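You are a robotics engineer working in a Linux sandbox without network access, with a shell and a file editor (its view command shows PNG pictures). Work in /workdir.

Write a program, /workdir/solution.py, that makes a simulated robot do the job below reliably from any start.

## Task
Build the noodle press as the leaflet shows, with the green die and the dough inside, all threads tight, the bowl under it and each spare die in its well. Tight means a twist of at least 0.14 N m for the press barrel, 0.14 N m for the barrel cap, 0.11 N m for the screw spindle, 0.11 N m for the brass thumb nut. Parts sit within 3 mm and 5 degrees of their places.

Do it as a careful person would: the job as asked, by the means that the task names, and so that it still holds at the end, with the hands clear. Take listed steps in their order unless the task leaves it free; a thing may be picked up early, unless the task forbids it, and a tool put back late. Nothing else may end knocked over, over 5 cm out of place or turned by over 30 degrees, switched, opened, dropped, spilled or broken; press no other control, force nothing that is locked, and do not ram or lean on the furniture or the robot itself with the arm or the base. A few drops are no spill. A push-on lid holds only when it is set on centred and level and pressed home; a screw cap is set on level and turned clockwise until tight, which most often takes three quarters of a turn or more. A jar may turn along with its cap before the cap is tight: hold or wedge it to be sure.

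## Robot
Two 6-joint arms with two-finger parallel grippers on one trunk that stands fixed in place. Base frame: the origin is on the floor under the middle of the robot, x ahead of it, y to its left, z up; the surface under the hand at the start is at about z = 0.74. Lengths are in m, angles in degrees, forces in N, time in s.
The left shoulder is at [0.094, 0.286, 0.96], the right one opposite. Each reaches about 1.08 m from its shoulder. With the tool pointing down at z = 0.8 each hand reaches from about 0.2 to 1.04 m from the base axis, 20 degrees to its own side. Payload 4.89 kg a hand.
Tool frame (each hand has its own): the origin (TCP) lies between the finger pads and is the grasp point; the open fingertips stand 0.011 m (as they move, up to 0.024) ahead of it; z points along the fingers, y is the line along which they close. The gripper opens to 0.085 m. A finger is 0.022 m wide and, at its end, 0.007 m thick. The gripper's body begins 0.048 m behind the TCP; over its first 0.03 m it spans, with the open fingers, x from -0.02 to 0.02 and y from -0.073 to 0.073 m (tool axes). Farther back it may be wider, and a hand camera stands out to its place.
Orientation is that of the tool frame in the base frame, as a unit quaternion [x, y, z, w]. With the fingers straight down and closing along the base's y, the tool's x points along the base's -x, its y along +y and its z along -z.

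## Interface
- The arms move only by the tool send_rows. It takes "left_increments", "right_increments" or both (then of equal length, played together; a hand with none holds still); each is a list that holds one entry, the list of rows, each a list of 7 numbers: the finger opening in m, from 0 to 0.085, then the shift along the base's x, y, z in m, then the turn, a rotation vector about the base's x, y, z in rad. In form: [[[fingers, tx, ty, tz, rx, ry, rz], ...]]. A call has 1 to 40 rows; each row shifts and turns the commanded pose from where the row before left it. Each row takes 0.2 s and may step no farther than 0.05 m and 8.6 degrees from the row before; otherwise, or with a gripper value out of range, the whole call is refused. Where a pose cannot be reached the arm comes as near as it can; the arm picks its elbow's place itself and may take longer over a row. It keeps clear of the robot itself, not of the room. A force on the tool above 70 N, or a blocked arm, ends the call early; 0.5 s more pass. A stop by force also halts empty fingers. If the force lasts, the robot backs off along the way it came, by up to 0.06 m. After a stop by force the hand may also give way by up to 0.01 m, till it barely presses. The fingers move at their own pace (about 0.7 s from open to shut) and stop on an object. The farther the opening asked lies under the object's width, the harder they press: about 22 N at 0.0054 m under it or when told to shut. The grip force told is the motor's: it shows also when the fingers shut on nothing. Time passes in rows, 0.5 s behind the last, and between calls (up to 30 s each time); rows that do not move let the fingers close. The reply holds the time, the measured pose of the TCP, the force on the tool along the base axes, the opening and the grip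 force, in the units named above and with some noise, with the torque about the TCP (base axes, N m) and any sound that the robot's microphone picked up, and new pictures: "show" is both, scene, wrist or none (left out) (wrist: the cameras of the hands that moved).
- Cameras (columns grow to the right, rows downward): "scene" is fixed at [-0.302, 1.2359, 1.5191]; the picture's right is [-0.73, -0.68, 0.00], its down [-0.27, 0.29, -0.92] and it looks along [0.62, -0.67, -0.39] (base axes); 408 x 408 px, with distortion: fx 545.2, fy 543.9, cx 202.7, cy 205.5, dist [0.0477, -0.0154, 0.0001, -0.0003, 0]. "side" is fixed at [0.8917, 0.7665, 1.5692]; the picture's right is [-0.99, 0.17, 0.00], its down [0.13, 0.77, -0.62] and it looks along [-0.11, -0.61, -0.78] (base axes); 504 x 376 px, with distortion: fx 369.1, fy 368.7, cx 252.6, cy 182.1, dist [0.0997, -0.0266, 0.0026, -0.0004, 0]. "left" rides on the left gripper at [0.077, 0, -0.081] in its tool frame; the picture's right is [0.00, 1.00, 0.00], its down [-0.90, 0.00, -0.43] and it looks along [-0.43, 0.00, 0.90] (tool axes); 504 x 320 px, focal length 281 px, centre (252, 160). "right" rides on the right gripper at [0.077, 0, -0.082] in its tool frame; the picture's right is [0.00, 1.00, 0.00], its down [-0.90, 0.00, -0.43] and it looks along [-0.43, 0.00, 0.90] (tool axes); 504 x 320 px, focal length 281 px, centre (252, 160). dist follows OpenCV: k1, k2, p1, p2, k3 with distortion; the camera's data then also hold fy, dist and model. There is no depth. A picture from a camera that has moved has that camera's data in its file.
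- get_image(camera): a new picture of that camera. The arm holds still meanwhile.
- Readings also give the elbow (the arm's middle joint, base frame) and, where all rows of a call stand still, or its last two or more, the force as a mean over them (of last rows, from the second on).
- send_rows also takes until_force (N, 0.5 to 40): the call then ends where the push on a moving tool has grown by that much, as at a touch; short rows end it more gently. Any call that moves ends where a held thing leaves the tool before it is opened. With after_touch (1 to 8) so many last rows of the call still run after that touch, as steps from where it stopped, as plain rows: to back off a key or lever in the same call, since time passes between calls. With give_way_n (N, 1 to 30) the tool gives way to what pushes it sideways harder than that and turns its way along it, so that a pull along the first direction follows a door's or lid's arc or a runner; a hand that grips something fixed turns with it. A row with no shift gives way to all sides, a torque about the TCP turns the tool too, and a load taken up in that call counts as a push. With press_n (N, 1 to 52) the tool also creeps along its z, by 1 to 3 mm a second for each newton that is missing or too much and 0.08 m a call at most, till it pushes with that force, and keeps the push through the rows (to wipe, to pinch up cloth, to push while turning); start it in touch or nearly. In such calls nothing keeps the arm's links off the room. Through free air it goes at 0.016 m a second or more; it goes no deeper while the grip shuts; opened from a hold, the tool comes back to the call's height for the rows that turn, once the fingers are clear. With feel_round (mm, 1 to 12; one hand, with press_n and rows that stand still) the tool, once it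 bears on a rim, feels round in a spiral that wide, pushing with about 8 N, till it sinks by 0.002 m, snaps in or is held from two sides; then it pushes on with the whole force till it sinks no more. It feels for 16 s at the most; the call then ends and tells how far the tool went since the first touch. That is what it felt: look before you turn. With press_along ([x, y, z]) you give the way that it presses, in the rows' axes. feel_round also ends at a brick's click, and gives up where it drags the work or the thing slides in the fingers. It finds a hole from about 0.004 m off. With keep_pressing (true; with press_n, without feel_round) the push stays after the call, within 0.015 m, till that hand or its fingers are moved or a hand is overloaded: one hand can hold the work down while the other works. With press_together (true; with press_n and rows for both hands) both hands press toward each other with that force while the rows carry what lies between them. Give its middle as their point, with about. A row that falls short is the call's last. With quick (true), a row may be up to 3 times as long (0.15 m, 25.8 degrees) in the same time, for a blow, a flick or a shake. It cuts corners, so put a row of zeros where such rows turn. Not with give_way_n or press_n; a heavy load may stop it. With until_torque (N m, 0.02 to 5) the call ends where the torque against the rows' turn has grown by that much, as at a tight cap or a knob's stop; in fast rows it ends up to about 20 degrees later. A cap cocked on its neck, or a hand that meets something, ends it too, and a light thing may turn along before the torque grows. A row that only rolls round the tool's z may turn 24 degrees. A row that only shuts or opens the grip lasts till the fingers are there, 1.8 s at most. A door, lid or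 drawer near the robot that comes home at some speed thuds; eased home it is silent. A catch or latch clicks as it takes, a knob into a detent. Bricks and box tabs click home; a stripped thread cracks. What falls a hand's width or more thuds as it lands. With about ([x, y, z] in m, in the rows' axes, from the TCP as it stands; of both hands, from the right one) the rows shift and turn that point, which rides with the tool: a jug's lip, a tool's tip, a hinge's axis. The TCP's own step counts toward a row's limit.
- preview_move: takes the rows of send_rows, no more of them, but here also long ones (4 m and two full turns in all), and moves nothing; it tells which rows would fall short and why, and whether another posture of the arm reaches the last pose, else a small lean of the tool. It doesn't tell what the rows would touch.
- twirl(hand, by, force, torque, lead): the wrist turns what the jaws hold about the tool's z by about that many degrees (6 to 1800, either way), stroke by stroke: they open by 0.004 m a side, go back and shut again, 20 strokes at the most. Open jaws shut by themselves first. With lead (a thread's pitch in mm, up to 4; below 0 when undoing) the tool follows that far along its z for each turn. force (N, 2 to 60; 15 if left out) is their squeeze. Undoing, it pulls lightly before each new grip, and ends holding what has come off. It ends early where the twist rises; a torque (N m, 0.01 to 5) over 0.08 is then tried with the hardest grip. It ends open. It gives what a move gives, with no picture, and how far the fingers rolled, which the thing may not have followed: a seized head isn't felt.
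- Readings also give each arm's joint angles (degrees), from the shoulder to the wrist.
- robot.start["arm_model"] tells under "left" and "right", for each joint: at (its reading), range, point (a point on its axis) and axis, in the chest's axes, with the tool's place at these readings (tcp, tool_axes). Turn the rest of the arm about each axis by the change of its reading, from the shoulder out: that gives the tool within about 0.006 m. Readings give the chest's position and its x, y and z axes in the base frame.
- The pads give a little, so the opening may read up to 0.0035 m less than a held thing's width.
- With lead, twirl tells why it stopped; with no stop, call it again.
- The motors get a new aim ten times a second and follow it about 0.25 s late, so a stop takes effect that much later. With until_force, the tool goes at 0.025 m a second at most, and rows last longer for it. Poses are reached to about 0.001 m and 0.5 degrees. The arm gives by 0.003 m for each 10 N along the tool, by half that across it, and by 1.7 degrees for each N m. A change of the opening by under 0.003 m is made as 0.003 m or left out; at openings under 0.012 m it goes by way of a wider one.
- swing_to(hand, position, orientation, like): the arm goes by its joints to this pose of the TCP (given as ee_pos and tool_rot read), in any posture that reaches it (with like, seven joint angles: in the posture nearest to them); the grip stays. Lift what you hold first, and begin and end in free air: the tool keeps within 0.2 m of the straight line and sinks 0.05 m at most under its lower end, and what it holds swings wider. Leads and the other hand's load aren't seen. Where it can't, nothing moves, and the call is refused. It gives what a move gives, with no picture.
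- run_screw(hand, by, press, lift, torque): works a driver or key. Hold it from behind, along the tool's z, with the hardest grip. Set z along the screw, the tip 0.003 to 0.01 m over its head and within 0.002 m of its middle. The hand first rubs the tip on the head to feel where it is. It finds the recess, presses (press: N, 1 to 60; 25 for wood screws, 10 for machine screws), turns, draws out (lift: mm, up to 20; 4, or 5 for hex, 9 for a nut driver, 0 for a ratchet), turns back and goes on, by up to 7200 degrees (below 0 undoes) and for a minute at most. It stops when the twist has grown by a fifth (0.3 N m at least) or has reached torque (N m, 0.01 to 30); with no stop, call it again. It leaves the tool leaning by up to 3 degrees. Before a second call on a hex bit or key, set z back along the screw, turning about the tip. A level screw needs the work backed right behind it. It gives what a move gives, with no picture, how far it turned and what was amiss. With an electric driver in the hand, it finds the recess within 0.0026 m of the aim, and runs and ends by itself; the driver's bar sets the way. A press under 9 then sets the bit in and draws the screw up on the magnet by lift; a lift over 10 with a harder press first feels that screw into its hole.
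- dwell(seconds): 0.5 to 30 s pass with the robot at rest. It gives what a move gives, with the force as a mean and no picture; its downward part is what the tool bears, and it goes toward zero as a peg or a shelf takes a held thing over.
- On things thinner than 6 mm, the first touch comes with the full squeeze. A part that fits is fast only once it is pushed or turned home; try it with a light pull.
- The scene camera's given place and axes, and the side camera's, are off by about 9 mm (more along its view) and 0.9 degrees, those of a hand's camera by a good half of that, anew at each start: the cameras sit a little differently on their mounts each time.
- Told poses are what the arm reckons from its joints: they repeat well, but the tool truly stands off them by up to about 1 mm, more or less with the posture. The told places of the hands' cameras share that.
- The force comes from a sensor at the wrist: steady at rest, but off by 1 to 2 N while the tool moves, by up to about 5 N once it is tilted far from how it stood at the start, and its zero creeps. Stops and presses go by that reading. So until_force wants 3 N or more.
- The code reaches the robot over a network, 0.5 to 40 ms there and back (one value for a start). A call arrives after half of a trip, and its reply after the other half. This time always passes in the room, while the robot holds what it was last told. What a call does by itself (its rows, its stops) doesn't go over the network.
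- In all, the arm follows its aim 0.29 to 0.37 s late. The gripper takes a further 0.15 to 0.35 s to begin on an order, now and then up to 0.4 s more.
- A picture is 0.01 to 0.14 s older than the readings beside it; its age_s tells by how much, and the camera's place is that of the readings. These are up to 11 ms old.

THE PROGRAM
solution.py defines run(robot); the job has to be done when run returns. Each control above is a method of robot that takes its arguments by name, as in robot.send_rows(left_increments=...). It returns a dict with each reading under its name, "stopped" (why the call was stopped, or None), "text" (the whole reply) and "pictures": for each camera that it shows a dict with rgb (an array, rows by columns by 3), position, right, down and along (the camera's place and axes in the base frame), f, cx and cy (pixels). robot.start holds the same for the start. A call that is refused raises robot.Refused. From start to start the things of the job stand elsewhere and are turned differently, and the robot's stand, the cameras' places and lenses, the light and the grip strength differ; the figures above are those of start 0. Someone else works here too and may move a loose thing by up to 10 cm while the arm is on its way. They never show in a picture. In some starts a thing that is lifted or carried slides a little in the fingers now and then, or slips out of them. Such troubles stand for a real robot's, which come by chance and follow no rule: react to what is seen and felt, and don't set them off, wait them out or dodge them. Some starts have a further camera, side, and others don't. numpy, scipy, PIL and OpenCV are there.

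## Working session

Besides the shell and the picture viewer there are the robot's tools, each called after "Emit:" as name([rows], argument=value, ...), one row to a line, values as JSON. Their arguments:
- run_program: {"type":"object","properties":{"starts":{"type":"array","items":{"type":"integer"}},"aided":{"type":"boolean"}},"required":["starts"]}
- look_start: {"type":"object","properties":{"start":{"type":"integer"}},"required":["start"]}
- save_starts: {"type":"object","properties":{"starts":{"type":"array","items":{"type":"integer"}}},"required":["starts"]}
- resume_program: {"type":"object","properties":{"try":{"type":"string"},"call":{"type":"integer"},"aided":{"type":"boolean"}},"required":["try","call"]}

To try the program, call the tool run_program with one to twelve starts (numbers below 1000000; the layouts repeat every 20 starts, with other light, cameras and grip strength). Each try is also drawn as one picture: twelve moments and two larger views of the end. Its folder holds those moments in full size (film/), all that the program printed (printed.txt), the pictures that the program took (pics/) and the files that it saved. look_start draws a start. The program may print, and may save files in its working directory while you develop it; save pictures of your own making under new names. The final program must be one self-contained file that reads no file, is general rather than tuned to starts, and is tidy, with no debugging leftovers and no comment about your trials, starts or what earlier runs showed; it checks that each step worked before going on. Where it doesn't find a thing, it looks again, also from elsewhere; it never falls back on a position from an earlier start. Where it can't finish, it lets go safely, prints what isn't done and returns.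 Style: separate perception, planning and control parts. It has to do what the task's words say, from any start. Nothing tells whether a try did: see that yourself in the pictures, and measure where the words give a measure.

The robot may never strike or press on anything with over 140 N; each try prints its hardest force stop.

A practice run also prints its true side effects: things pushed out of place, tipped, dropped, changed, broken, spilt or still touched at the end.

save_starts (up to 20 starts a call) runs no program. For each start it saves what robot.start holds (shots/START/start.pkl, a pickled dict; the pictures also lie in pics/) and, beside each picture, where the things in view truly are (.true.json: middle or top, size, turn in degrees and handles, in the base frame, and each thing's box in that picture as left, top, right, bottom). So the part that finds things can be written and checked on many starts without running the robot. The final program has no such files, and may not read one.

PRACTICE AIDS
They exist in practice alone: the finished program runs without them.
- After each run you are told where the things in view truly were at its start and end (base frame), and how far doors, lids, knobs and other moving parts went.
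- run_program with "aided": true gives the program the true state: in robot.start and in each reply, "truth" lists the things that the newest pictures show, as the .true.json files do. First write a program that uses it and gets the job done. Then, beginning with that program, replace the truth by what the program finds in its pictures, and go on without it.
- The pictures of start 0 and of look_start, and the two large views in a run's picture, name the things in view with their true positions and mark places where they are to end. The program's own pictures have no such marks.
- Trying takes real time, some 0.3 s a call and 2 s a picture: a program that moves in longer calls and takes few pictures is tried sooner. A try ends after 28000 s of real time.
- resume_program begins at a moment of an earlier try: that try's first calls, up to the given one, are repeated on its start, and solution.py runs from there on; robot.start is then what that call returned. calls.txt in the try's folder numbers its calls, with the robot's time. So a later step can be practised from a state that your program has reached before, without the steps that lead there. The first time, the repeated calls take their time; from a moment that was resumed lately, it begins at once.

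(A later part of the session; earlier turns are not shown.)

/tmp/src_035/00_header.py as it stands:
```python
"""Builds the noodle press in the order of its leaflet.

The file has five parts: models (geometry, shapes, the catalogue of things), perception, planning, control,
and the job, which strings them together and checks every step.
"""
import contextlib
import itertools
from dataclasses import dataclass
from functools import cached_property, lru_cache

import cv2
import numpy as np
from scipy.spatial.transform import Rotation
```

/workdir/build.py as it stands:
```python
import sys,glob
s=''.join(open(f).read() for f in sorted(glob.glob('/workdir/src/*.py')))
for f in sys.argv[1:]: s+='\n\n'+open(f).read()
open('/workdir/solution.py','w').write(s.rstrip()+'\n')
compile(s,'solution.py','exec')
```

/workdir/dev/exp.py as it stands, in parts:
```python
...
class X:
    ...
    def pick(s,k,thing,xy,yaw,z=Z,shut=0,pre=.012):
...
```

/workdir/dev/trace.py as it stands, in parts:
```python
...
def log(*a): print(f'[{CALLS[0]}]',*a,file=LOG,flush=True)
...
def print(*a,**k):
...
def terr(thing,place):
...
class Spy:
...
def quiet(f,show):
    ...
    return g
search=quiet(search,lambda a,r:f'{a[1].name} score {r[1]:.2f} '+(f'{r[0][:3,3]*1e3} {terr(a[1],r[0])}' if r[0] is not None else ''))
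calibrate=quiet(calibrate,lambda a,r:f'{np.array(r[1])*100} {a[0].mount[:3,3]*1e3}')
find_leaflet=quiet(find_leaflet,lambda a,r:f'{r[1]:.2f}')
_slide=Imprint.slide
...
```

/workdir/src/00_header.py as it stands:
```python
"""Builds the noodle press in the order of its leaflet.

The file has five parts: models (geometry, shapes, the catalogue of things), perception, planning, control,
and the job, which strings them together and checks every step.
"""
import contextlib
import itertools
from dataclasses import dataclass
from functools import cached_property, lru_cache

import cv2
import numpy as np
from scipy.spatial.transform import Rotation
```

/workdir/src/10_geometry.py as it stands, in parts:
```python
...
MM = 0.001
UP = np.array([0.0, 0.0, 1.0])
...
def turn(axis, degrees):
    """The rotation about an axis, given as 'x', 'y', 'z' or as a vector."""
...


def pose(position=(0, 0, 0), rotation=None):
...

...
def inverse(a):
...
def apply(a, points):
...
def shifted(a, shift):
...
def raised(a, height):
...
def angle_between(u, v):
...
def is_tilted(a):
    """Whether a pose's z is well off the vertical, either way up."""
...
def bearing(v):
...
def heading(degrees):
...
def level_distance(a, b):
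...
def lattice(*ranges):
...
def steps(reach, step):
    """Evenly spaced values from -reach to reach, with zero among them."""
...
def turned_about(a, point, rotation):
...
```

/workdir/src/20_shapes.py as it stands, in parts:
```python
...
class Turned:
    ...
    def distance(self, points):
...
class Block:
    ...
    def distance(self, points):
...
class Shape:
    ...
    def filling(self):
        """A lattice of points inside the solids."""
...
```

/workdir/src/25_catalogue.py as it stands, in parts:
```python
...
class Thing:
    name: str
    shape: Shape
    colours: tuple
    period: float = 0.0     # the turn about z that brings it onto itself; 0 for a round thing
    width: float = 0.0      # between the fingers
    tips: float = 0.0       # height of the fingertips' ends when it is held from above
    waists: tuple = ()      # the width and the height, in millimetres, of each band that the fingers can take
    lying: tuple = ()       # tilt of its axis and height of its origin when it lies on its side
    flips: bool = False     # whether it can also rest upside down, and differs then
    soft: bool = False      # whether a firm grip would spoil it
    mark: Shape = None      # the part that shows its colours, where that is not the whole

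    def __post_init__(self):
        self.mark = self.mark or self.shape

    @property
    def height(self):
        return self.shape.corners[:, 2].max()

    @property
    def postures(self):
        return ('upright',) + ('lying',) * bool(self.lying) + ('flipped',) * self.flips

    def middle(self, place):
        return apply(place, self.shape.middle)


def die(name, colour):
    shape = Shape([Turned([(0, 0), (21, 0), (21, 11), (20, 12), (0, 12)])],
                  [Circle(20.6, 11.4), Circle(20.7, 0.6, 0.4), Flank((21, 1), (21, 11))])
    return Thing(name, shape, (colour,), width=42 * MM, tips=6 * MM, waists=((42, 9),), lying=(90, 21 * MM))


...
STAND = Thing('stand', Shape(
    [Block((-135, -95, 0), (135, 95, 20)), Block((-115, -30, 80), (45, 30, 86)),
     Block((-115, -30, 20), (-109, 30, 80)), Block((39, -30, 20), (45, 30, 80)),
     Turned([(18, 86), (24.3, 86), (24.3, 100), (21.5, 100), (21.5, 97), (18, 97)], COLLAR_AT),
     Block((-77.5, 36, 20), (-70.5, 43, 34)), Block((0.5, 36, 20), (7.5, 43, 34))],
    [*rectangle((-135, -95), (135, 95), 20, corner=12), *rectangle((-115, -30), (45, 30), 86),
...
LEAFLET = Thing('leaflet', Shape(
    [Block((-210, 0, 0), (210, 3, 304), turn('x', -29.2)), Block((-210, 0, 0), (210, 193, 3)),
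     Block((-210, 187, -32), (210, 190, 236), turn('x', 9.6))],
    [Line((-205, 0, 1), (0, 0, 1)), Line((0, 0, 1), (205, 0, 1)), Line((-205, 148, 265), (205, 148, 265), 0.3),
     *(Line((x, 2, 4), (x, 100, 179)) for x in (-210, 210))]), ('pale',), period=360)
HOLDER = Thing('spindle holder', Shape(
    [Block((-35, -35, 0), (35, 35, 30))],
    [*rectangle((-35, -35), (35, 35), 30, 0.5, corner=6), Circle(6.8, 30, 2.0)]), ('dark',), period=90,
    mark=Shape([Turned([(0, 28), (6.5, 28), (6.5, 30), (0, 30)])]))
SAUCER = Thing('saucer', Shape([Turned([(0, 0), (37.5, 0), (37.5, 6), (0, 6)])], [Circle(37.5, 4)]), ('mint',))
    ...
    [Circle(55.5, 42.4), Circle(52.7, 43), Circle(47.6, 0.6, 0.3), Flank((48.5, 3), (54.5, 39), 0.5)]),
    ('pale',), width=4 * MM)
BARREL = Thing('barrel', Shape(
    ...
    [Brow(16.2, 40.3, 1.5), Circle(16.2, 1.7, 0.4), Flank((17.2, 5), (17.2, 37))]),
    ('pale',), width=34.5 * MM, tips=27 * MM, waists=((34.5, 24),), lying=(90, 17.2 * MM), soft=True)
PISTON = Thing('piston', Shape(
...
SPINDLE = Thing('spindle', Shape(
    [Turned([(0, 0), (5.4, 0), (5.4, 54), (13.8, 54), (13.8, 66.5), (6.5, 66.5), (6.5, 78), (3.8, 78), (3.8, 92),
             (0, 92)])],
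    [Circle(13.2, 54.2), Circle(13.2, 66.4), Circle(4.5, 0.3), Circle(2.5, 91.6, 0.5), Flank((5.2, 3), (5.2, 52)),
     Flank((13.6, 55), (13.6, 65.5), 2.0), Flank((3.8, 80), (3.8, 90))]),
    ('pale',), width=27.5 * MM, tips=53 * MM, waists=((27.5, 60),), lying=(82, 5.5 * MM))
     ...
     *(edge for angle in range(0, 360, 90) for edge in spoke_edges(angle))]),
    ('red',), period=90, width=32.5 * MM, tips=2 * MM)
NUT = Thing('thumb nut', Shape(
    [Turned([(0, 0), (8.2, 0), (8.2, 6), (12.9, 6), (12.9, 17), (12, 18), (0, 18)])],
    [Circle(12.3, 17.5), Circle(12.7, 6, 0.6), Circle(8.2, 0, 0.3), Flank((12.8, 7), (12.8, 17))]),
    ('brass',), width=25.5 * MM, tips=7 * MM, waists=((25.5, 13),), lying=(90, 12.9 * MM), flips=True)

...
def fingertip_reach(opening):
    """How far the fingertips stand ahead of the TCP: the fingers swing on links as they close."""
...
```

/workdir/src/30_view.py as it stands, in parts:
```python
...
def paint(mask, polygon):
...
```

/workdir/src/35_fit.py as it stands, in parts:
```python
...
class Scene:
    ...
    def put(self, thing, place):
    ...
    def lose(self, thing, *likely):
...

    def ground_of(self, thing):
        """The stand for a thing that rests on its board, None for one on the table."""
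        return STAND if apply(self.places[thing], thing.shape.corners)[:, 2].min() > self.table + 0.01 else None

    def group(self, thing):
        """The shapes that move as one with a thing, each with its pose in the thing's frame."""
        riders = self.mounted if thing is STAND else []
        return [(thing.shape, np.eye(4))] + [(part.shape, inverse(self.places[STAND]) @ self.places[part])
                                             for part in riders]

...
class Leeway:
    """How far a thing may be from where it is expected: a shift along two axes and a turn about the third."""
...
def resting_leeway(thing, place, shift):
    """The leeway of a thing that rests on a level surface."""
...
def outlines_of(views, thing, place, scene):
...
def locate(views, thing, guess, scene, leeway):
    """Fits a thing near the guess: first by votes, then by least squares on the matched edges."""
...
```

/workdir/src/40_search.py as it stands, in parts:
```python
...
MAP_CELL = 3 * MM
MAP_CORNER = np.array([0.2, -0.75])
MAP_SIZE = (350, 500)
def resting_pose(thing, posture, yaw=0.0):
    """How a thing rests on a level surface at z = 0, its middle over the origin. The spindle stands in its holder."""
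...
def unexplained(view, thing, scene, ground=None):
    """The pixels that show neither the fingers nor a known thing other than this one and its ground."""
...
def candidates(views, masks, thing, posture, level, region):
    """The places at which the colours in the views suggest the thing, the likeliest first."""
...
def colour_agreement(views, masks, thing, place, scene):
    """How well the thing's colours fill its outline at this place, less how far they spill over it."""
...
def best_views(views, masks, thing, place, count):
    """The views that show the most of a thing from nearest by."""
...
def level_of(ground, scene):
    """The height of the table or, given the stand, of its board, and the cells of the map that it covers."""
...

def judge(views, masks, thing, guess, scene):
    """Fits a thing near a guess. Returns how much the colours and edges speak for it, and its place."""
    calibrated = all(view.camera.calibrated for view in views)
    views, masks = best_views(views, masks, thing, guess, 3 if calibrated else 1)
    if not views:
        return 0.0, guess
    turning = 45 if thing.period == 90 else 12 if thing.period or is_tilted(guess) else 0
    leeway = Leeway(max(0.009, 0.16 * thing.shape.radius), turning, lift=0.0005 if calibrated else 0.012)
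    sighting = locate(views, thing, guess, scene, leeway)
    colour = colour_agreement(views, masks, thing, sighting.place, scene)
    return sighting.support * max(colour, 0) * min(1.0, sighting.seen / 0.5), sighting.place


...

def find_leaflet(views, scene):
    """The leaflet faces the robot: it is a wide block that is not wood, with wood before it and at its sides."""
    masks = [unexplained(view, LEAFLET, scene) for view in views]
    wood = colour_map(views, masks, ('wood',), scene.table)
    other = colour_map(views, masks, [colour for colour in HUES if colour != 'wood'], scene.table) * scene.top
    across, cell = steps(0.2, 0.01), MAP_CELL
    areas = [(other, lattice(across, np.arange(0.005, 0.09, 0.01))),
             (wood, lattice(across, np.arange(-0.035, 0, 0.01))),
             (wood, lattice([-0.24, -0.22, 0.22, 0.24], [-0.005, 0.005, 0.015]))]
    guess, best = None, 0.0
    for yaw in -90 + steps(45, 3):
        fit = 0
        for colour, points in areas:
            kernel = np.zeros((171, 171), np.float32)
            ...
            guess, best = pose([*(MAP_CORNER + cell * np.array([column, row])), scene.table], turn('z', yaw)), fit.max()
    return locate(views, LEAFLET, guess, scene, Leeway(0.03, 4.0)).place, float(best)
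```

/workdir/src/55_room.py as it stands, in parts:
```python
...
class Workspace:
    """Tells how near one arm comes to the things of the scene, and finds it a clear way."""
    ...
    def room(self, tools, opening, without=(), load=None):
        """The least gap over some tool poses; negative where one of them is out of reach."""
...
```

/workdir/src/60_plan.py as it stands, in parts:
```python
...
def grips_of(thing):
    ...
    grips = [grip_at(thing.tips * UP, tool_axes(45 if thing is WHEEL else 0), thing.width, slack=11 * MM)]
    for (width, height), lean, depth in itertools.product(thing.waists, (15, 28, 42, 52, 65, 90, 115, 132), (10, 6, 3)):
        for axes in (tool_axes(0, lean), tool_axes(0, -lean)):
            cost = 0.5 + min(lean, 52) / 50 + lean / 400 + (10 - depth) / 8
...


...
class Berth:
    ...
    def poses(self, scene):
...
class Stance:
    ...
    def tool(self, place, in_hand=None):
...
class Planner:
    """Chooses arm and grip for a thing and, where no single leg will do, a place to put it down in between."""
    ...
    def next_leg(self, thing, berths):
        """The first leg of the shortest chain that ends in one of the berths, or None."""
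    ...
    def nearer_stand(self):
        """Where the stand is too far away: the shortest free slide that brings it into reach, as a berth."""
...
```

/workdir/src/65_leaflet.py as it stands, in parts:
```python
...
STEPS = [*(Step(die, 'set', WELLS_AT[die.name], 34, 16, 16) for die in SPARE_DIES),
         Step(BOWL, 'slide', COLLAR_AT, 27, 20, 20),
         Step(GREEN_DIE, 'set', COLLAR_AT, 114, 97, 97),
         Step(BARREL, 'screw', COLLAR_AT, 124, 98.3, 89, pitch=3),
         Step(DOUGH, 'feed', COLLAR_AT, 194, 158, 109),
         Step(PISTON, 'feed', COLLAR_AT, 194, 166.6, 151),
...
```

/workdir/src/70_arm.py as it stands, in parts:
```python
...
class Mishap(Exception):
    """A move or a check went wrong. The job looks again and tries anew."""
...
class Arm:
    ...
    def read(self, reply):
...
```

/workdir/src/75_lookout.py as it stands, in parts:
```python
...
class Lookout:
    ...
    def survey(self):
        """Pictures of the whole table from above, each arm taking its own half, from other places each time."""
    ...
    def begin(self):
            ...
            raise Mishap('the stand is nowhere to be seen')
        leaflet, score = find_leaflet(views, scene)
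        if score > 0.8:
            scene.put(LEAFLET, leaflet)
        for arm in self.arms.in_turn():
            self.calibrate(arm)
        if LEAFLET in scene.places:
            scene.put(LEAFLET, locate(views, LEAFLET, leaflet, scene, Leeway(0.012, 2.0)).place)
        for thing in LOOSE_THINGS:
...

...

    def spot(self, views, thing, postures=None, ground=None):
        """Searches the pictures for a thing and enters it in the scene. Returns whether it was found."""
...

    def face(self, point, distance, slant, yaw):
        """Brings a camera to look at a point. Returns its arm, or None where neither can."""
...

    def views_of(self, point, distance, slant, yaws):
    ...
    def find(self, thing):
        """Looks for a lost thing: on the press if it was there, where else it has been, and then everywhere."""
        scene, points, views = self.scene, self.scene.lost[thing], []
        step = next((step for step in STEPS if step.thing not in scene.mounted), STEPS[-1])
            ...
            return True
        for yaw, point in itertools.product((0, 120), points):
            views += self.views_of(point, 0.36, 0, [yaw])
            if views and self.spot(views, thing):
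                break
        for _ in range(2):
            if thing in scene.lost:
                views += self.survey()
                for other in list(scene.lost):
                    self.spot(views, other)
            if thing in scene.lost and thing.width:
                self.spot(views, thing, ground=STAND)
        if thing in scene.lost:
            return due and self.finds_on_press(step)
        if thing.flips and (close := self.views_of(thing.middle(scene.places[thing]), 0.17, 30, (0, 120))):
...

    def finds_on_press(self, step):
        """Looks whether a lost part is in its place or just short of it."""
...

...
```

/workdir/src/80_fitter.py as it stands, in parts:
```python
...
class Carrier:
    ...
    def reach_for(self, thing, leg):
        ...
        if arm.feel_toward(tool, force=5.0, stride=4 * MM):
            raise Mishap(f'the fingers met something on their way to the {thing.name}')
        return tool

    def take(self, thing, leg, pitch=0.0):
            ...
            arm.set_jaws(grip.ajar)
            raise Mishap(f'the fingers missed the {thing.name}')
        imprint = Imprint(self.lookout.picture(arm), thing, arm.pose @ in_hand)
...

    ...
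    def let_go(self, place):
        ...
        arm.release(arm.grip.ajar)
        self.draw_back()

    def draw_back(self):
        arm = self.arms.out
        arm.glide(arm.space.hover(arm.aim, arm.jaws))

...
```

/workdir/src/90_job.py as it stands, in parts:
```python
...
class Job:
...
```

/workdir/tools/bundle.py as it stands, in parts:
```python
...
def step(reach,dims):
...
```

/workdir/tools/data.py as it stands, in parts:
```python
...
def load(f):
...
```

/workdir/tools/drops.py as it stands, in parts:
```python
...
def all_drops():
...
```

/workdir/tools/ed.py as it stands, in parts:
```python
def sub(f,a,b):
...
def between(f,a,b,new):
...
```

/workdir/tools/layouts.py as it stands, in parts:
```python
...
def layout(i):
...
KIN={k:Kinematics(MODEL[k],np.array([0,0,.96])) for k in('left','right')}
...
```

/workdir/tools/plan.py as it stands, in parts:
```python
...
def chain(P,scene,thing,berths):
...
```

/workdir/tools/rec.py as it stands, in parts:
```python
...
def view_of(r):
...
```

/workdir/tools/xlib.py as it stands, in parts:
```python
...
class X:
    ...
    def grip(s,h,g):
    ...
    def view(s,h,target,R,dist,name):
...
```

```bash
cd /workdir && cat > /tmp/e.py <<'EOF'
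exec(open('/workdir/tools/ed.py').read())
sub('25_catalogue.py',"    soft: bool","    steepest: float = 180   # the greatest tilt in which it is looked for\n    soft: bool")
sub('25_catalogue.py',"    return Thing(name, shape, (colour,), width=42 * MM, tips=6 * MM, waists=((42, 9),), lying=(90, 21 * MM))",
"    return Thing(name, shape, (colour,), width=42 * MM, tips=6 * MM, waists=((42, 9),), lying=(90, 21 * MM),\n                 steepest=90)")
sub('25_catalogue.py',"('pale',), width=4 * MM)","('pale',), width=4 * MM, steepest=30)")
sub('25_catalogue.py',"lying=(90, 17.2 * MM), soft=True)","lying=(90, 17.2 * MM), steepest=90, soft=True)")
sub('25_catalogue.py',"width=32.5 * MM, tips=2 * MM)","width=32.5 * MM, tips=2 * MM, steepest=30)")
between('40_search.py',"def judge(","def find_leaflet(",'''@dataclass(order=True)
class Find:
    """A place at which a thing may be, and how much its colours and edges speak for it."""
    score: float = 0.0
    place: np.ndarray = field(default=None, compare=False)


def judge(views, masks, thing, guess, scene):
    """Fits a thing that rests on a level near a guess."""
    calibrated = all(view.camera.calibrated for view in views)
    views, masks = best_views(views, masks, thing, guess, 3 if calibrated else 1)
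    if not views:
        return Find(0.0, guess)
    turning = 45 if thing.period == 90 else 12 if thing.period or is_tilted(guess) else 0
    leeway = Leeway(max(0.009, 0.16 * thing.shape.radius), turning, lift=0.0005 if calibrated else 0.012)
    sighting = locate(views, thing, guess, scene, leeway)
    colour = colour_agreement(views, masks, thing, sighting.place, scene)
    return Find(sighting.support * max(colour, 0) * min(1.0, sighting.seen / 0.5), sighting.place)


def search(views, thing, scene, postures, ground=None):
    """All that the pictures suggest of a thing that rests on the table or on the stand's board."""
    masks = [unexplained(view, thing, scene, ground) for view in views]
    finds = [Find()]
    for posture in postures:
        for rank, place in zip(range(12), candidates(views, masks, thing, posture, *level_of(ground, scene))):
            if rank >= 4 and max(finds).score > 0.45:
                break
            for yaw in (0, 180) if posture == 'lying' or thing.period == 360 else (0,):
                guess = turned_about(place, apply(place, thing.mark.middle), turn('z', yaw))
                finds.append(judge(views, masks, thing, guess, scene))
    return finds


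def attitudes(thing):
    """Rotations that cover the ways in which a thing can lean, closer together for a large one."""
    spacing = min(18.0, np.degrees(9 * MM / thing.shape.radius))
    for tilt in np.linspace(0, thing.steepest, round(thing.steepest / spacing) + 1):
        for yaw in np.linspace(0, 360, int(360 * np.sin(np.radians(tilt)) / spacing) + 1, endpoint=False):
            for spin in np.arange(0, max(thing.period, 1), 15):
                yield turn('z', yaw) @ turn('y', tilt) @ turn('z', spin - yaw)


def leaning_guesses(views, thing, scene, near):
    """For every attitude, the place near a point at which the outline gathers the most votes."""
    across = steps(7 * MM + thing.shape.radius / 4, 3 * MM)
    shifts = lattice(across, across, np.arange(-18, 31, 3) * MM)
    for rotation in attitudes(thing):
        guess = pose(near - rotation @ thing.shape.middle, rotation)
        if outlines := outlines_of(views, thing, guess, scene):
            votes = sum(outline.votes(guess, shifts) for outline in outlines)
            length = sum(outline.weights.sum() for outline in outlines)
            yield Find(votes.max() / length ** 0.75, shifted(guess, shifts[votes.argmax()]))


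def refine(views, masks, thing, guess, scene, leeway):
    """Fits a thing to close views. These tell more by their edges than by their colours."""
    for _ in range(3):
        sighting = locate(views, thing, guess, scene, leeway)
        guess = sighting.place
    colour = colour_agreement(views, masks, thing, guess, scene)
    return Find(sighting.support * np.sqrt(max(colour, 0)) * min(1.0, sighting.seen / 0.5), guess)


def examine(views, thing, scene, near):
    """Fits a thing near a point in any attitude. It is taken to rest on a level if that fits nearly as well."""
    masks = [unexplained(view, thing, scene, scene.ground_at(near)) for view in views]
    guesses = sorted(leaning_guesses(views, thing, scene, near), reverse=True)[:8]
    if not guesses:
        return Find()
    free = Leeway(2 * MM, 5, lift=2 * MM, tilt=8)
    leaning = max(refine(views, masks, thing, guess.place, scene, free) for guess in guesses)
    middle, yaw = thing.middle(leaning.place), bearing(leaning.place[:3, 0 if thing.period else 2])
    level = level_of(scene.ground_at(middle), scene)[0]
    rests = [shifted(resting_pose(thing, posture, yaw + turned), [*middle[:2], level])
             for posture in thing.postures for turned in ((0, 180) if posture == 'lying' else (0,))]
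    resting = max(refine(views, masks, thing, rest, scene, resting_leeway(thing, rest, 4 * MM)) for rest in rests)
    return resting if resting.score > 0.85 * leaning.score else leaning


''')
sub('00_header.py',"import dataclass","import dataclass, field")
between('35_fit.py',"    def ground_of(","    def group(",'''    def ground_at(self, point):
        """The stand for a point over its board, None for one over the table."""
        x, y, _ = np.abs(apply(inverse(self.places[STAND]), point))
        return STAND if x < STAND.shape.corners[:, 0].max() and y < STAND.shape.corners[:, 1].max() else None

''')
EOF
python3 /tmp/e.py; cat > /tmp/t.py <<'EOF'
import sys; A=sys.argv[1:]; sys.argv=['x']
exec(open('/workdir/tools/drops.py').read())
_refine=refine; LOGS=[]
def refine(*a):
    r=_refine(*a); LOGS.append((a[-1].tilt>1,r.score)); return r
OUT={}
for i,(d,th,rs,sc,t) in enumerate(all_drops()):
    if i%2!=int(A[0]): continue
    t=rs[-1]['truth'].get(th.name,t)
    c=np.array(t['centre']); sc.places.pop(th,None); vs=[view_of(r) for r in rs]; t0=time.time()
    f=max(search(vs[:1],th,sc,th.postures)+search(vs[:1],th,sc,th.postures,STAND)); note=''
    if f.place is None or np.linalg.norm((th.middle(f.place)-c)[:2])>.035: note='BADCAND'; near=c+[.005,.005,-.005]
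    else: near=th.middle(f.place)
    LOGS.clear(); r=examine(vs[:1]+vs[2:],th,sc,near); p=r.place; L=max(s for k,s in LOGS if k); Rr=max(s for k,s in LOGS if not k); OUT[i]=p
    print(i,th.name,t['tilt'],f'far {f.score:.2f} lean {L:.2f} ratio {Rr/L:.2f}',np.round((th.middle(p)-c)*1e3),f'{angle_between(p[:3,2],UP):.0f}° {time.time()-t0:.0f}s',note,flush=True)
pickle.dump(OUT,open(f'/tmp/fits{A[0]}.pkl','wb'))
EOF
(python3 /tmp/t.py 0 > /tmp/o0 2>&1 & python3 /tmp/t.py 1 > /tmp/o1 2>&1; wait); sort -n /tmp/o0 /tmp/o1
```

```text
  print(i,th.name,t['tilt'],f'far {f.score:.2f} lean {L:.2f} ratio {Rr/L:.2f}',np.round((th.middle(p)-c)*1e3),f'{angle_between(p[:3,2],UP):.0f}° {time.time()-t0:.0f}s',note,flush=True)
/tmp/t.py:15: RuntimeWarning: invalid value encountered in scalar divide
0 white die 0 far 0.91 lean 0.78 ratio 0.96 [-0. -1. -0.] 0° 6s 
1 orange die 180 far 0.80 lean 0.69 ratio 0.94 [-0. -0. -0.] 0° 6s 
2 thumb nut 90 far 0.69 lean 0.68 ratio 0.99 [-1. -1. -0.] 90° 6s 
3 cap 31 far 0.42 lean 0.72 ratio 0.43 [-0. -1. -0.] 32° 12s 
4 green die 0 far 0.87 lean 0.74 ratio 0.90 [-0. -0. -0.] 0° 6s 
5 blue die 37 far 0.70 lean 0.82 ratio 0.60 [-1. -0. -0.] 35° 7s 
6 spindle 82 far 0.52 lean 0.59 ratio 1.00 [-0.  0. -1.] 82° 40s 
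7 barrel 75 far 0.34 lean 0.57 ratio 0.40 [-0.  0. -0.] 75° 64s 
8 cap 40 far 0.38 lean 0.70 ratio 0.41 [ 0. -1.  0.] 40° 19s 
9 green die 0 far 0.88 lean 0.74 ratio 0.92 [ 1. -1. -0.] 0° 6s 
10 blue die 180 far 0.85 lean 0.78 ratio 0.94 [ 1. -1. -0.] 0° 8s 
11 wheel 0 far 0.73 lean 0.64 ratio 1.00 [ 1. -1. -0.] 0° 17s 
12 white die 14 far 0.27 lean 0.12 ratio 0.00 [ 19.  -5. -30.] 14° 6s 
13 spindle 82 far 0.65 lean 0.61 ratio 1.00 [ 0. -1. -1.] 82° 28s 
14 orange die 180 far 0.79 lean 0.77 ratio 0.97 [ 1. -1. -0.] 0° 6s 
15 orange die 180 far 0.85 lean 0.72 ratio 0.96 [ 0.  1. -0.] 0° 7s 
16 dough 90 far 0.87 lean 0.73 ratio 0.99 [0. 1. 0.] 90° 8s 
17 barrel 114 far 0.36 lean 0.44 ratio 0.29 [1. 1. 1.] 114° 67s 
18 white die 49 far 0.63 lean 0.74 ratio 0.57 [-0.  1.  0.] 49° 7s 
19 spindle 82 far 0.57 lean 0.60 ratio 0.98 [-0.  1. -1.] 82° 41s 
20 blue die 13 far 0.77 lean 0.75 ratio 0.30 [0. 0. 0.] 11° 8s 
21 cap 0 far 0.89 lean 0.73 ratio 1.00 [ 0.  2. -0.] 0° 17s 
22 green die 0 far 0.84 lean 0.71 ratio 0.94 [-1.  1. -0.] 0° 8s 
23 wheel 6 far 0.45 lean 0.68 ratio 0.16 [ 0.  1. -0.] 6° 25s 
24 thumb nut 180 far 0.61 lean 0.64 ratio 0.87 [ 0.  1. -0.] 180° 9s 
25 cap 32 far 0.43 lean 0.69 ratio 0.42 [-0.  1.  0.] 31° 15s 
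26 green die 180 far 0.77 lean 0.71 ratio 0.97 [-0.  1. -0.] 0° 6s 
27 barrel 84 far 0.40 lean 0.42 ratio 0.43 [ 1.  1. -1.] 85° 66s 
28 spindle 82 far 0.58 lean 0.54 ratio 0.91 [ 1.  0. -1.] 82° 32s BADCAND
29 white die 180 far 0.90 lean 0.84 ratio 0.95 [ 0.  0. -0.] 0° 6s 
30 blue die 0 far 0.90 lean 0.81 ratio 0.94 [ 0. -0.  0.] 0° 9s 
31 dough 90 far 0.90 lean 0.78 ratio 1.00 [-0.  1.  0.] 90° 6s 
32 wheel 11 far 0.20 lean 0.69 ratio 0.09 [-0. -0.  0.] 10° 28s 
33 thumb nut 90 far 0.40 lean 0.58 ratio 0.99 [-1.  0. -0.] 90° 6s 
34 piston 125 far 0.26 lean 0.60 ratio 0.42 [ 1.  2. -1.] 126° 10s 
35 cap 3 far 0.81 lean 0.69 ratio 0.35 [ 0. -0.  0.] 3° 13s 
36 piston 53 far 0.42 lean 0.70 ratio 0.48 [1. 0. 1.] 54° 13s 
37 green die 38 far 0.69 lean 0.72 ratio 0.61 [ 1.  0. -0.] 36° 5s 
38 barrel 114 far 0.43 lean 0.58 ratio 0.33 [2. 0. 0.] 114° 63s 
39 orange die 0 far 0.88 lean 0.76 ratio 0.94 [ 1.  0. -0.] 0° 6s 
40 wheel 18 far 0.66 lean 0.74 ratio 0.37 [ 1. -0.  0.] 18° 15s 
41 white die 37 far 0.70 lean 0.82 ratio 0.47 [-0. -1.  1.] 35° 5s 
42 spindle 82 far 0.63 lean 0.60 ratio 0.94 [ 0. -0. -1.] 82° 45s 
43 cap 30 far 0.53 lean 0.62 ratio 0.46 [ 1. -0.  1.] 30° 12s 
44 orange die 180 far 0.83 lean 0.71 ratio 0.91 [ 1. -0. -0.] 0° 7s 
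45 piston 125 far 0.33 lean 0.57 ratio 0.45 [ 0. -0. -0.] 126° 8s 
46 thumb nut 90 far 0.00 lean 0.52 ratio 0.61 [-0. -1. -0.] 90° 8s BADCAND
47 green die 180 far 0.78 lean 0.56 ratio 0.90 [ 2. -0. -0.] 0° 6s 
48 blue die 35 far 0.72 lean 0.80 ratio 0.56 [ 1. -1.  0.] 33° 5s 
49 barrel 75 far 0.26 lean 0.00 ratio nan [  7.  -5. -17.] 66° 40s 
50 dough 90 far 0.90 lean 0.64 ratio 0.94 [ 0. -1.  0.] 90° 6s 
```

```bash
cd /workdir && cat > /tmp/e.py <<'EOF'
exec(open('/workdir/tools/ed.py').read())
sub('40_search.py',"resting.score > 0.85 *","resting.score > 0.75 *")
sub('40_search.py',"np.arange(-18, 31, 3)","np.arange(-21, 31, 3)")
sub('40_search.py',"    return locate(views, LEAFLET, guess, scene, Leeway(0.03, 4.0)).place, float(best)","    return Find(float(best) - 0.4, locate(views, LEAFLET, guess, scene, Leeway(0.03, 4.0)).place)")
sub('75_lookout.py',"""        leaflet, score = find_leaflet(views, scene)
        if score > 0.8:
            scene.put(LEAFLET, leaflet)
""","""        self.spot(views, LEAFLET)
""")
sub('75_lookout.py',"locate(views, LEAFLET, leaflet, scene,","locate(views, LEAFLET, scene.places[LEAFLET], scene,")
between('75_lookout.py',"    def spot(","    def face(",'''    def spot(self, views, thing, postures=None):
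        """Searches the pictures for a thing on the table. Returns whether it was found."""
        if thing is LEAFLET:
            return self.enter(views, thing, find_leaflet(views, self.scene))
        return self.enter(views, thing, max(search(views, thing, self.scene, postures or thing.postures)))

    def enter(self, views, thing, find):
        """Enters a find in the scene, if it is good enough. Returns whether it was."""
        if find.score < self.FOUND:
            return False
        on_table = raised(find.place, self.scene.table - find.place[2, 3])
        self.scene.put(thing, on_table if thing is STAND else find.place)
        if thing is SPINDLE and not is_tilted(find.place):
            self.scene.put(HOLDER, locate(views, HOLDER, on_table, self.scene, Leeway(1 * MM, 45)).place)
        return True

    def singles_out(self, views, thing, least, tried):
        """Looks closely at the untried places that the pictures suggest for a part, until it is found at one."""
        scene = self.scene
        if not thing.width or self.arms.out.load:
            return self.spot(views, thing)
        finds = [find for ground in (None, STAND) for find in search(views, thing, scene, thing.postures, ground)]
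        for find in sorted(finds, reverse=True):
            if find.score > least and len(tried) < 8 and all(level_distance(find.place, old) > 0.015 for old in tried):
                tried.append(find.place)
                middle, scene.places[thing] = thing.middle(find.place), find.place
                close = self.views_of(middle, 0.14 + 2.2 * thing.shape.radius, 30, (0, 120, -120))
                far, _ = best_views(views, [view.free for view in views], thing, scene.places.pop(thing), 1)
                if self.enter(far + close, thing, examine(far + close, thing, scene, middle)):
                    return True
        return False

''')
between('75_lookout.py',"        for yaw, point in itertools.product((0, 120), points):","    def finds_on_press(",'''        for yaw, point in itertools.product((0, 120), points):
            views += self.views_of(point, 0.36, 0, [yaw])
            if views and self.singles_out(views, thing, 0.25, tried):
                return True
        for _ in range(2):
            views += self.survey()
            for other in [other for other in scene.lost if other is not thing]:
                self.spot(views, other)
            if self.singles_out(views, thing, 0.1, tried):
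                return True
        return (due and self.finds_on_press(step)) or self.spot(views, thing)

''')
sub('75_lookout.py',"scene, points, views = self.scene, self.scene.lost[thing], []","scene, points, views, tried = self.scene, self.scene.lost[thing], [], []")
sub('80_fitter.py',"""            raise Mishap(f'the fingers met something on their way to the {thing.name}')
        return tool
""","""            raise self.miss(thing, f'the fingers met something on their way to the {thing.name}')
        return tool

    def miss(self, thing, reason):
        """Draws back from a thing that is not as it was seen, so that it is looked for anew. Returns the mishap."""
        self.draw_back()
        self.scene.lose(thing)
        return Mishap(reason)
""")
sub('80_fitter.py',"            raise Mishap(f'the fingers missed the {thing.name}')","            raise self.miss(thing, f'the fingers missed the {thing.name}')")
s=open('/workdir/dev/trace.py').read()
i=s.index("search=quiet("); j=s.index("calibrate=quiet(")
s=s[:i]+"""def showfind(th,f): return f'{th.name} score {f.score:.2f} '+(f'{f.place[:3,3]*1e3} {terr(th,f.place)}' if f.place is not None else '')
search=quiet(search,lambda a,r:showfind(a[1],max(r)))
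examine=quiet(examine,lambda a,r:showfind(a[1],r))
"""+s[j:]
s=s.replace("find_leaflet=quiet(find_leaflet,lambda a,r:f'{r[1]:.2f}')","find_leaflet=quiet(find_leaflet,lambda a,r:f'{r.score:.2f}')")
open('/workdir/dev/trace.py','w').write(s)
EOF
python3 /tmp/e.py; grep -n "ground_of\|search(" src/*.py; cat > /tmp/t.py <<'EOF'
import sys; A=sys.argv[1:]; sys.argv=['x']
exec(open('/workdir/tools/drops.py').read()); exec(open('/workdir/tools/plan.py').read())
F={**pickle.load(open('/tmp/fits0.pkl','rb')),**pickle.load(open('/tmp/fits1.pkl','rb'))}
D=list(all_drops())
for i,(d,th,rs,sc,t) in enumerate(D):
    if i%2!=int(A[0]) or t['tilt'] in (0,82) or (t['tilt']==180 and 'die' in th.name): continue
    for j,(d2,th2,*_) in enumerate(D[:i]):
        if d2==d and th2 in sc.places: sc.places[th2]=F[j]
    sc.places[th]=F[i]; P=Planner(sc,[Workspace(s,KIN[s],sc) for s in KIN]); step=next(s for s in STEPS if s.thing is th); t0=time.time()
    print(i,th.name,t['tilt'],chain(P,sc,th,step.berths),f'{time.time()-t0:.0f}s',flush=True)
EOF
(python3 /tmp/t.py 0 > /tmp/o0 2>&1 & python3 /tmp/t.py 1 > /tmp/o1 2>&1; wait); sort -n /tmp/o0 /tmp/o1
```

```text
src/40_search.py:141:def search(views, thing, scene, postures, ground=None):
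src/75_lookout.py:99:            place, score = search(views, thing, self.scene, postures or thing.postures, ground)
src/75_lookout.py:143:            self.spot(close, thing, ground=scene.ground_of(thing))
                                                                                  ~~~~^^^^^^^^^^^^^^^^^^^^^^^^^^^^^^^^^^^
                                                                                  ~~~~^^^^^^^^^^^^^^^^^^^^^^^^^^^^^^^^^^^
    sc.places[th]=F[i]; P=Planner(sc,[Workspace(s,KIN[s],sc) for s in KIN]); step=next(s for s in STEPS if s.thing is th); t0=time.time()
    sc.places[th]=F[i]; P=Planner(sc,[Workspace(s,KIN[s],sc) for s in KIN]); step=next(s for s in STEPS if s.thing is th); t0=time.time()
  File "/tmp/t.py", line 9, in <module>
  File "/tmp/t.py", line 9, in <module>
StopIteration
StopIteration
Traceback (most recent call last):
Traceback (most recent call last):  File "/tmp/e.py", line 60
SyntaxError: invalid syntax. Perhaps you forgot a comma?
```

```bash
cd /workdir && python3 - <<'EOF'
s=open('/tmp/e.py').read()
s=s.replace('''        """Draws back from a thing that is not as it was seen, so that it is looked for anew. Returns the mishap."""''','''        \\"\\"\\"Draws back from a thing that is not as it was seen, so that it is looked for anew. Returns the mishap.\\"\\"\\"''')
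open('/tmp/e.py','w').write(s)
s=open('/tmp/t.py').read()
s=s.replace("exec(open('/workdir/tools/drops.py').read()); exec(open('/workdir/tools/plan.py').read())","exec(open('/workdir/tools/plan.py').read()); exec(open('/workdir/tools/drops.py').read())")
open('/tmp/t.py','w').write(s)
EOF
python3 /tmp/e.py; grep -n "ground_of\|search(" src/*.py; (python3 /tmp/t.py 0 > /tmp/o0 2>&1 & python3 /tmp/t.py 1 > /tmp/o1 2>&1; wait); sort -n /tmp/o0 /tmp/o1
```

```text
src/40_search.py:141:def search(views, thing, scene, postures, ground=None):
src/75_lookout.py:95:        return self.enter(views, thing, max(search(views, thing, self.scene, postures or thing.postures)))
src/75_lookout.py:112:        finds = [find for ground in (None, STAND) for find in search(views, thing, scene, thing.postures, ground)]
2 thumb nut 90 ['r38', 'r0'] 9s
3 cap 31 ['r32'] 1s
5 blue die 37 ['l7', 'l0'] 10s
7 barrel 75 ['r33', 'r0'] 11s
8 cap 40 ['r40'] 0s
12 white die 14 ['r1', 'r0'] 15s
16 dough 90 ['l0', 'r48', 'r0'] 34s
17 barrel 114 ['r1', 'l45', 'l0'] 15s
18 white die 49 ['r49'] 0s
20 blue die 13 ['r11'] 0s
23 wheel 6 ['r6'] 0s
24 thumb nut 180 ['NOWAY'] 9s
25 cap 32 ['l17', 'l0'] 11s
27 barrel 84 ['r43', 'l0'] 9s
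31 dough 90 ['r29', 'l0'] 10s
32 wheel 11 ['NOWAY'] 91s
33 thumb nut 90 ['r48', 'r0'] 8s
34 piston 125 ['l17', 'r48', 'l0'] 27s
35 cap 3 ['r3'] 1s
36 piston 53 ['r5', 'l0'] 10s
37 green die 38 ['r36'] 0s
38 barrel 114 ['r55', 'r0'] 9s
40 wheel 18 ['CLEAR bowl', 'l9', 'l18', 'r0'] 9s
41 white die 37 ['l7', 'l62', 'l0'] 20s
43 cap 30 ['l29', 'l0'] 10s
45 piston 125 ['l12', 'l48', 'l0'] 24s
46 thumb nut 90 ['l38', 'r0'] 8s
48 blue die 35 ['CLEAR wheel', 'l18', 'l21', 'l0'] 17s
49 barrel 75 ['NOWAY'] 55s
50 dough 90 ['r30', 'r48', 'r0'] 32s
```

```bash
cd /workdir && cat > tools/planrand.py <<'EOF'
# usage: planrand.py seed count mode(moved|odd) : random displacements / postures, planning only
import sys; A=sys.argv[1:]; sys.argv=['x']
exec(open('/workdir/tools/plan.py').read())
rng=np.random.default_rng(int(A[0]))
def clear(scene,th,P,gap):
    pts=apply(P,th.shape.filling[::3])
    return all(o.shape.distance(apply(inverse(p),pts)).min()>gap for o,p in scene.places.items() if o is not th)
for n in range(int(A[1])):
    i=int(rng.integers(20)); scene,T=layout(i); scene.top=np.zeros(MAP_SIZE[::-1],np.uint8)
    x0=scene.places[SAUCER][0,3] if SAUCER in scene.places else .82
    paint(scene.top,(np.array([[x0-.42,-.62],[x0-.42,.62],[1.1,.62],[1.1,-.62]])-MAP_CORNER)/MAP_CELL)
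    P=Planner(scene,[Workspace(s,KIN[s],scene) for s in KIN]); k=int(rng.integers(len(STEPS))); step=STEPS[k]; th=step.thing
    if any(s.thing not in scene.places for s in STEPS): continue
    b=P.nearer_stand()
    if b: scene.put(STAND,b.way[-1])
    for s in STEPS[:k]: scene.places[s.thing]=s.place(scene); scene.mounted.append(s.thing)
    old=scene.places[th]
    for _ in range(200):
        if A[2]=='moved':
            new=shifted(turned_about(old,th.middle(old),turn('z',rng.uniform(-30,30))),rng.uniform(.04,.1)*heading(rng.uniform(0,360))); post='same'; gap=.008
        else:
            post=rng.choice(th.postures[(th is SPINDLE):]); f=rng.uniform(0,.7); c=(1-f)*th.middle(old)+f*step.place(scene)[:3,3]+rng.normal(0,.02,3)
            new=shifted(resting_pose(th,post,rng.uniform(0,360)),[*c[:2],.74]); gap=.002
        if clear(scene,th,new,gap): break
    scene.places[th]=new; t0=time.time(); r=chain(P,scene,th,step.berths)
    reach=min(np.linalg.norm((th.middle(new)-a.base)[:2]) for a in KIN.values())
    print(i,th.name,post,np.round(th.middle(new)[:2],3),f'reach {reach:.2f}',r,f'{time.time()-t0:.0f}s',flush=True)
EOF
(timeout 550 python3 tools/planrand.py 1 150 moved > /tmp/o0 2>&1 & timeout 550 python3 tools/planrand.py 2 100 odd > /tmp/o1 2>&1; wait); wc -l /tmp/o0 /tmp/o1; grep -h "NOWAY\|LONG\|CLEAR\|Error" /tmp/o0; echo; grep -h "NOWAY\|LONG\|CLEAR\|Error\|flipped" /tmp/o1
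```

```text
  150 /tmp/o0
   69 /tmp/o1
  219 total

1 cap flipped [0.463 0.092] reach 0.52 ['l48', 'l48', 'l0'] 39s
10 cap flipped [0.724 0.198] reach 0.70 ['l48', 'l48', 'l0'] 30s
15 thumb nut flipped [ 0.581 -0.014] reach 0.66 ['NOWAY'] 6s
13 cap flipped [ 0.537 -0.026] reach 0.62 ['r48', 'r48', 'r0'] 33s
17 white die lying [ 0.627 -0.162] reach 0.62 ['NOWAY'] 7s
13 barrel flipped [0.857 0.029] reach 0.89 ['l48', 'l45', 'l0'] 22s
16 spindle lying [ 0.656 -0.083] reach 0.69 ['NOWAY'] 2s
```

```bash
cd /workdir && cat > /tmp/e.py <<'EOF'
exec(open('/workdir/tools/ed.py').read())
sub('60_plan.py',"""    for (width, height), lean, depth in itertools.product(thing.waists, (15, 28, 42, 52, 65, 90, 115, 132), (10, 6, 3)):
""","""    leans = (15, 28, 42, 52, 65, 90, 115, 132, 142)
    for (width, height), lean, depth in itertools.product(thing.waists, leans, (10, 6, 3)):
""")
sub('25_catalogue.py',"waists=((25.5, 13),)","waists=((25.5, 13), (25.5, 7.5))")
EOF
python3 /tmp/e.py; cat > /tmp/t.py <<'EOF'
import sys; A=sys.argv[1:]; sys.argv=['x']
exec(open('/workdir/tools/plan.py').read())
for i in map(int,A):
  for th,post in ((NUT,'flipped'),(NUT,'lying')):
    scene,T=layout(i); scene.top=np.zeros(MAP_SIZE[::-1],np.uint8); paint(scene.top,(np.array([[.3,-.6],[.3,.6],[1.1,.6],[1.1,-.6]])-MAP_CORNER)/MAP_CELL)
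    P=Planner(scene,[Workspace(s,KIN[s],scene) for s in KIN]); k=[s.thing for s in STEPS].index(th)
    for s in STEPS[:k]: scene.places[s.thing]=s.place(scene); scene.mounted.append(s.thing)
    scene.places[th]=shifted(resting_pose(th,post,i*50),[*scene.places[th][:2,3],.74]); t0=time.time(); out=[]
    for _ in range(4):
        leg=P.next_leg(th,STEPS[k].berths)
        if not leg: out.append('NO'); break
        g=leg.pick.grip; t=leg.pick.tool(scene.places[th]); tip=apply(g.tool,[0,0,fingertip_reach(g.width)])*1e3
        out.append(f'lean{angle_between(g.tool[:3,2],-UP):.0f} tip{np.round(tip[[0,2]],1)} tool{angle_between(t[:3,2],-UP):.0f} room{leg.pick.space.room([t],g.width,(th,))*1e3:.1f}')
        scene.places[th]=leg.berth.poses(scene)[-1]
        if leg.berth in STEPS[k].berths: break
    print(i,post,out,f'{time.time()-t0:.0f}s',flush=True)
EOF
(python3 /tmp/t.py 0 2 4 > /tmp/o0 2>&1 & python3 /tmp/t.py 1 3 15 > /tmp/o1 2>&1; wait); sort -n /tmp/o0 /tmp/o1
```

```text
0 flipped ['lean142 tip[-1.8  9.9] tool38 room1.4', 'lean42 tip[-2.  10.8] tool48 room2.7', 'lean0 tip[0. 7.] tool0 room7.0'] 28s
0 lying ['lean90 tip[ 3. 13.] tool0 room9.9', 'lean42 tip[-2.  10.8] tool48 room2.7', 'lean0 tip[0. 7.] tool0 room7.0'] 28s
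1 flipped ['lean142 tip[-1.8  9.9] tool38 room1.4', 'lean42 tip[-2.  10.8] tool48 room2.7', 'lean0 tip[0. 7.] tool0 room7.0'] 22s
1 lying ['lean42 tip[ 2.  10.8] tool48 room2.7', 'lean0 tip[0. 7.] tool0 room7.0'] 11s
2 flipped ['lean142 tip[-1.8  9.9] tool38 room1.4', 'lean42 tip[-2.  10.8] tool48 room2.7', 'lean0 tip[0. 7.] tool0 room7.0'] 23s
2 lying ['lean90 tip[-3. 13.] tool0 room9.9', 'lean42 tip[ 2.  10.8] tool48 room2.7', 'lean0 tip[0. 7.] tool0 room7.0'] 28s
3 flipped ['lean142 tip[-1.8  9.9] tool38 room1.4', 'lean52 tip[-2.4 11.2] tool38 room3.1', 'lean0 tip[0. 7.] tool0 room7.0'] 28s
3 lying ['lean52 tip[-2.4 11.2] tool38 room2.8', 'lean0 tip[0. 7.] tool0 room7.0'] 13s
4 flipped ['lean142 tip[-1.8  9.9] tool38 room1.4', 'lean42 tip[-2.  10.8] tool48 room2.7', 'lean0 tip[0. 7.] tool0 room7.0'] 18s
4 lying ['lean90 tip[-3. 13.] tool0 room9.9', 'lean42 tip[-2.  10.8] tool48 room2.7', 'lean0 tip[0. 7.] tool0 room7.0'] 23s
15 flipped ['lean142 tip[-1.8  9.9] tool38 room1.4', 'lean42 tip[-2.  10.8] tool48 room2.7', 'lean0 tip[0. 7.] tool0 room7.0'] 29s
15 lying ['lean42 tip[ 2.  10.8] tool48 room2.7', 'lean0 tip[0. 7.] tool0 room7.0'] 11s
```

```bash
cd /workdir && cat > dev/inject.py <<'EOF'

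# dev: lets go of loads in mid-travel, to test the recovery
INJ=dict(rng=None,job=None,count={})
_init=Job.__init__
def init(self,robot):
    _init(self,robot); INJ['job']=self; INJ['rng']=np.random.default_rng(int(robot.start['pictures']['scene']['position'][0]*1e7)%2**31)
Job.__init__=init
_getattr=Spy.__getattr__
def getattr_(s,n):
    f=_getattr(s,n)
    if n!='send_rows': return f
    def g(**k):
        arm=INJ['job'].arms.out; key=arm.side+'_increments'; rng=INJ['rng']
        if arm.load and list(k)==[key] and not INJ['count'].get(arm.load.thing):
            rows=np.array(k[key][0]); d=np.linalg.norm(np.cumsum(rows[:,1:3],0),axis=1)
            if d[-1]>.08 and level_distance(arm.pose,arm.load.origin)<.08:
                INJ['count'][arm.load.thing]=1
                at=rng.uniform(.0,min(.17,d[-1]-.01)); i=max(1,int(np.argmax(d>at)))
                if rng.random()<P_DROP and i<len(rows)-1:
                    f(**{key:[rows[:i].tolist()]}); wide=min(arm.grip.width+.008,.085)
                    r=f(**{key:[[[wide,0,0,0,0,0,0]]*3]}); r=dict(f(**{key:[[[rows[0,0],0,0,0,0,0,0]]*4]}))
                    log('INJECT',arm.load.thing.name,f'{at*100:.0f}cm z{(r[arm.side+"_ee_pos"][2]-.74)*100:.0f}'); r['stopped']='the held thing left the tool'; return r
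        return f(**k)
    return g
Spy.__getattr__=getattr_
P_DROP=.6
EOF
python3 build.py dev/trace.py dev/inject.py; python3 -c "
import pickle;s=pickle.load(open('/workdir/shots/10/start.pkl','rb'));print(s['pictures']['scene']['position'])"
```

```text
[1.1000e-03 6.2750e-01 1.2935e+00]
```

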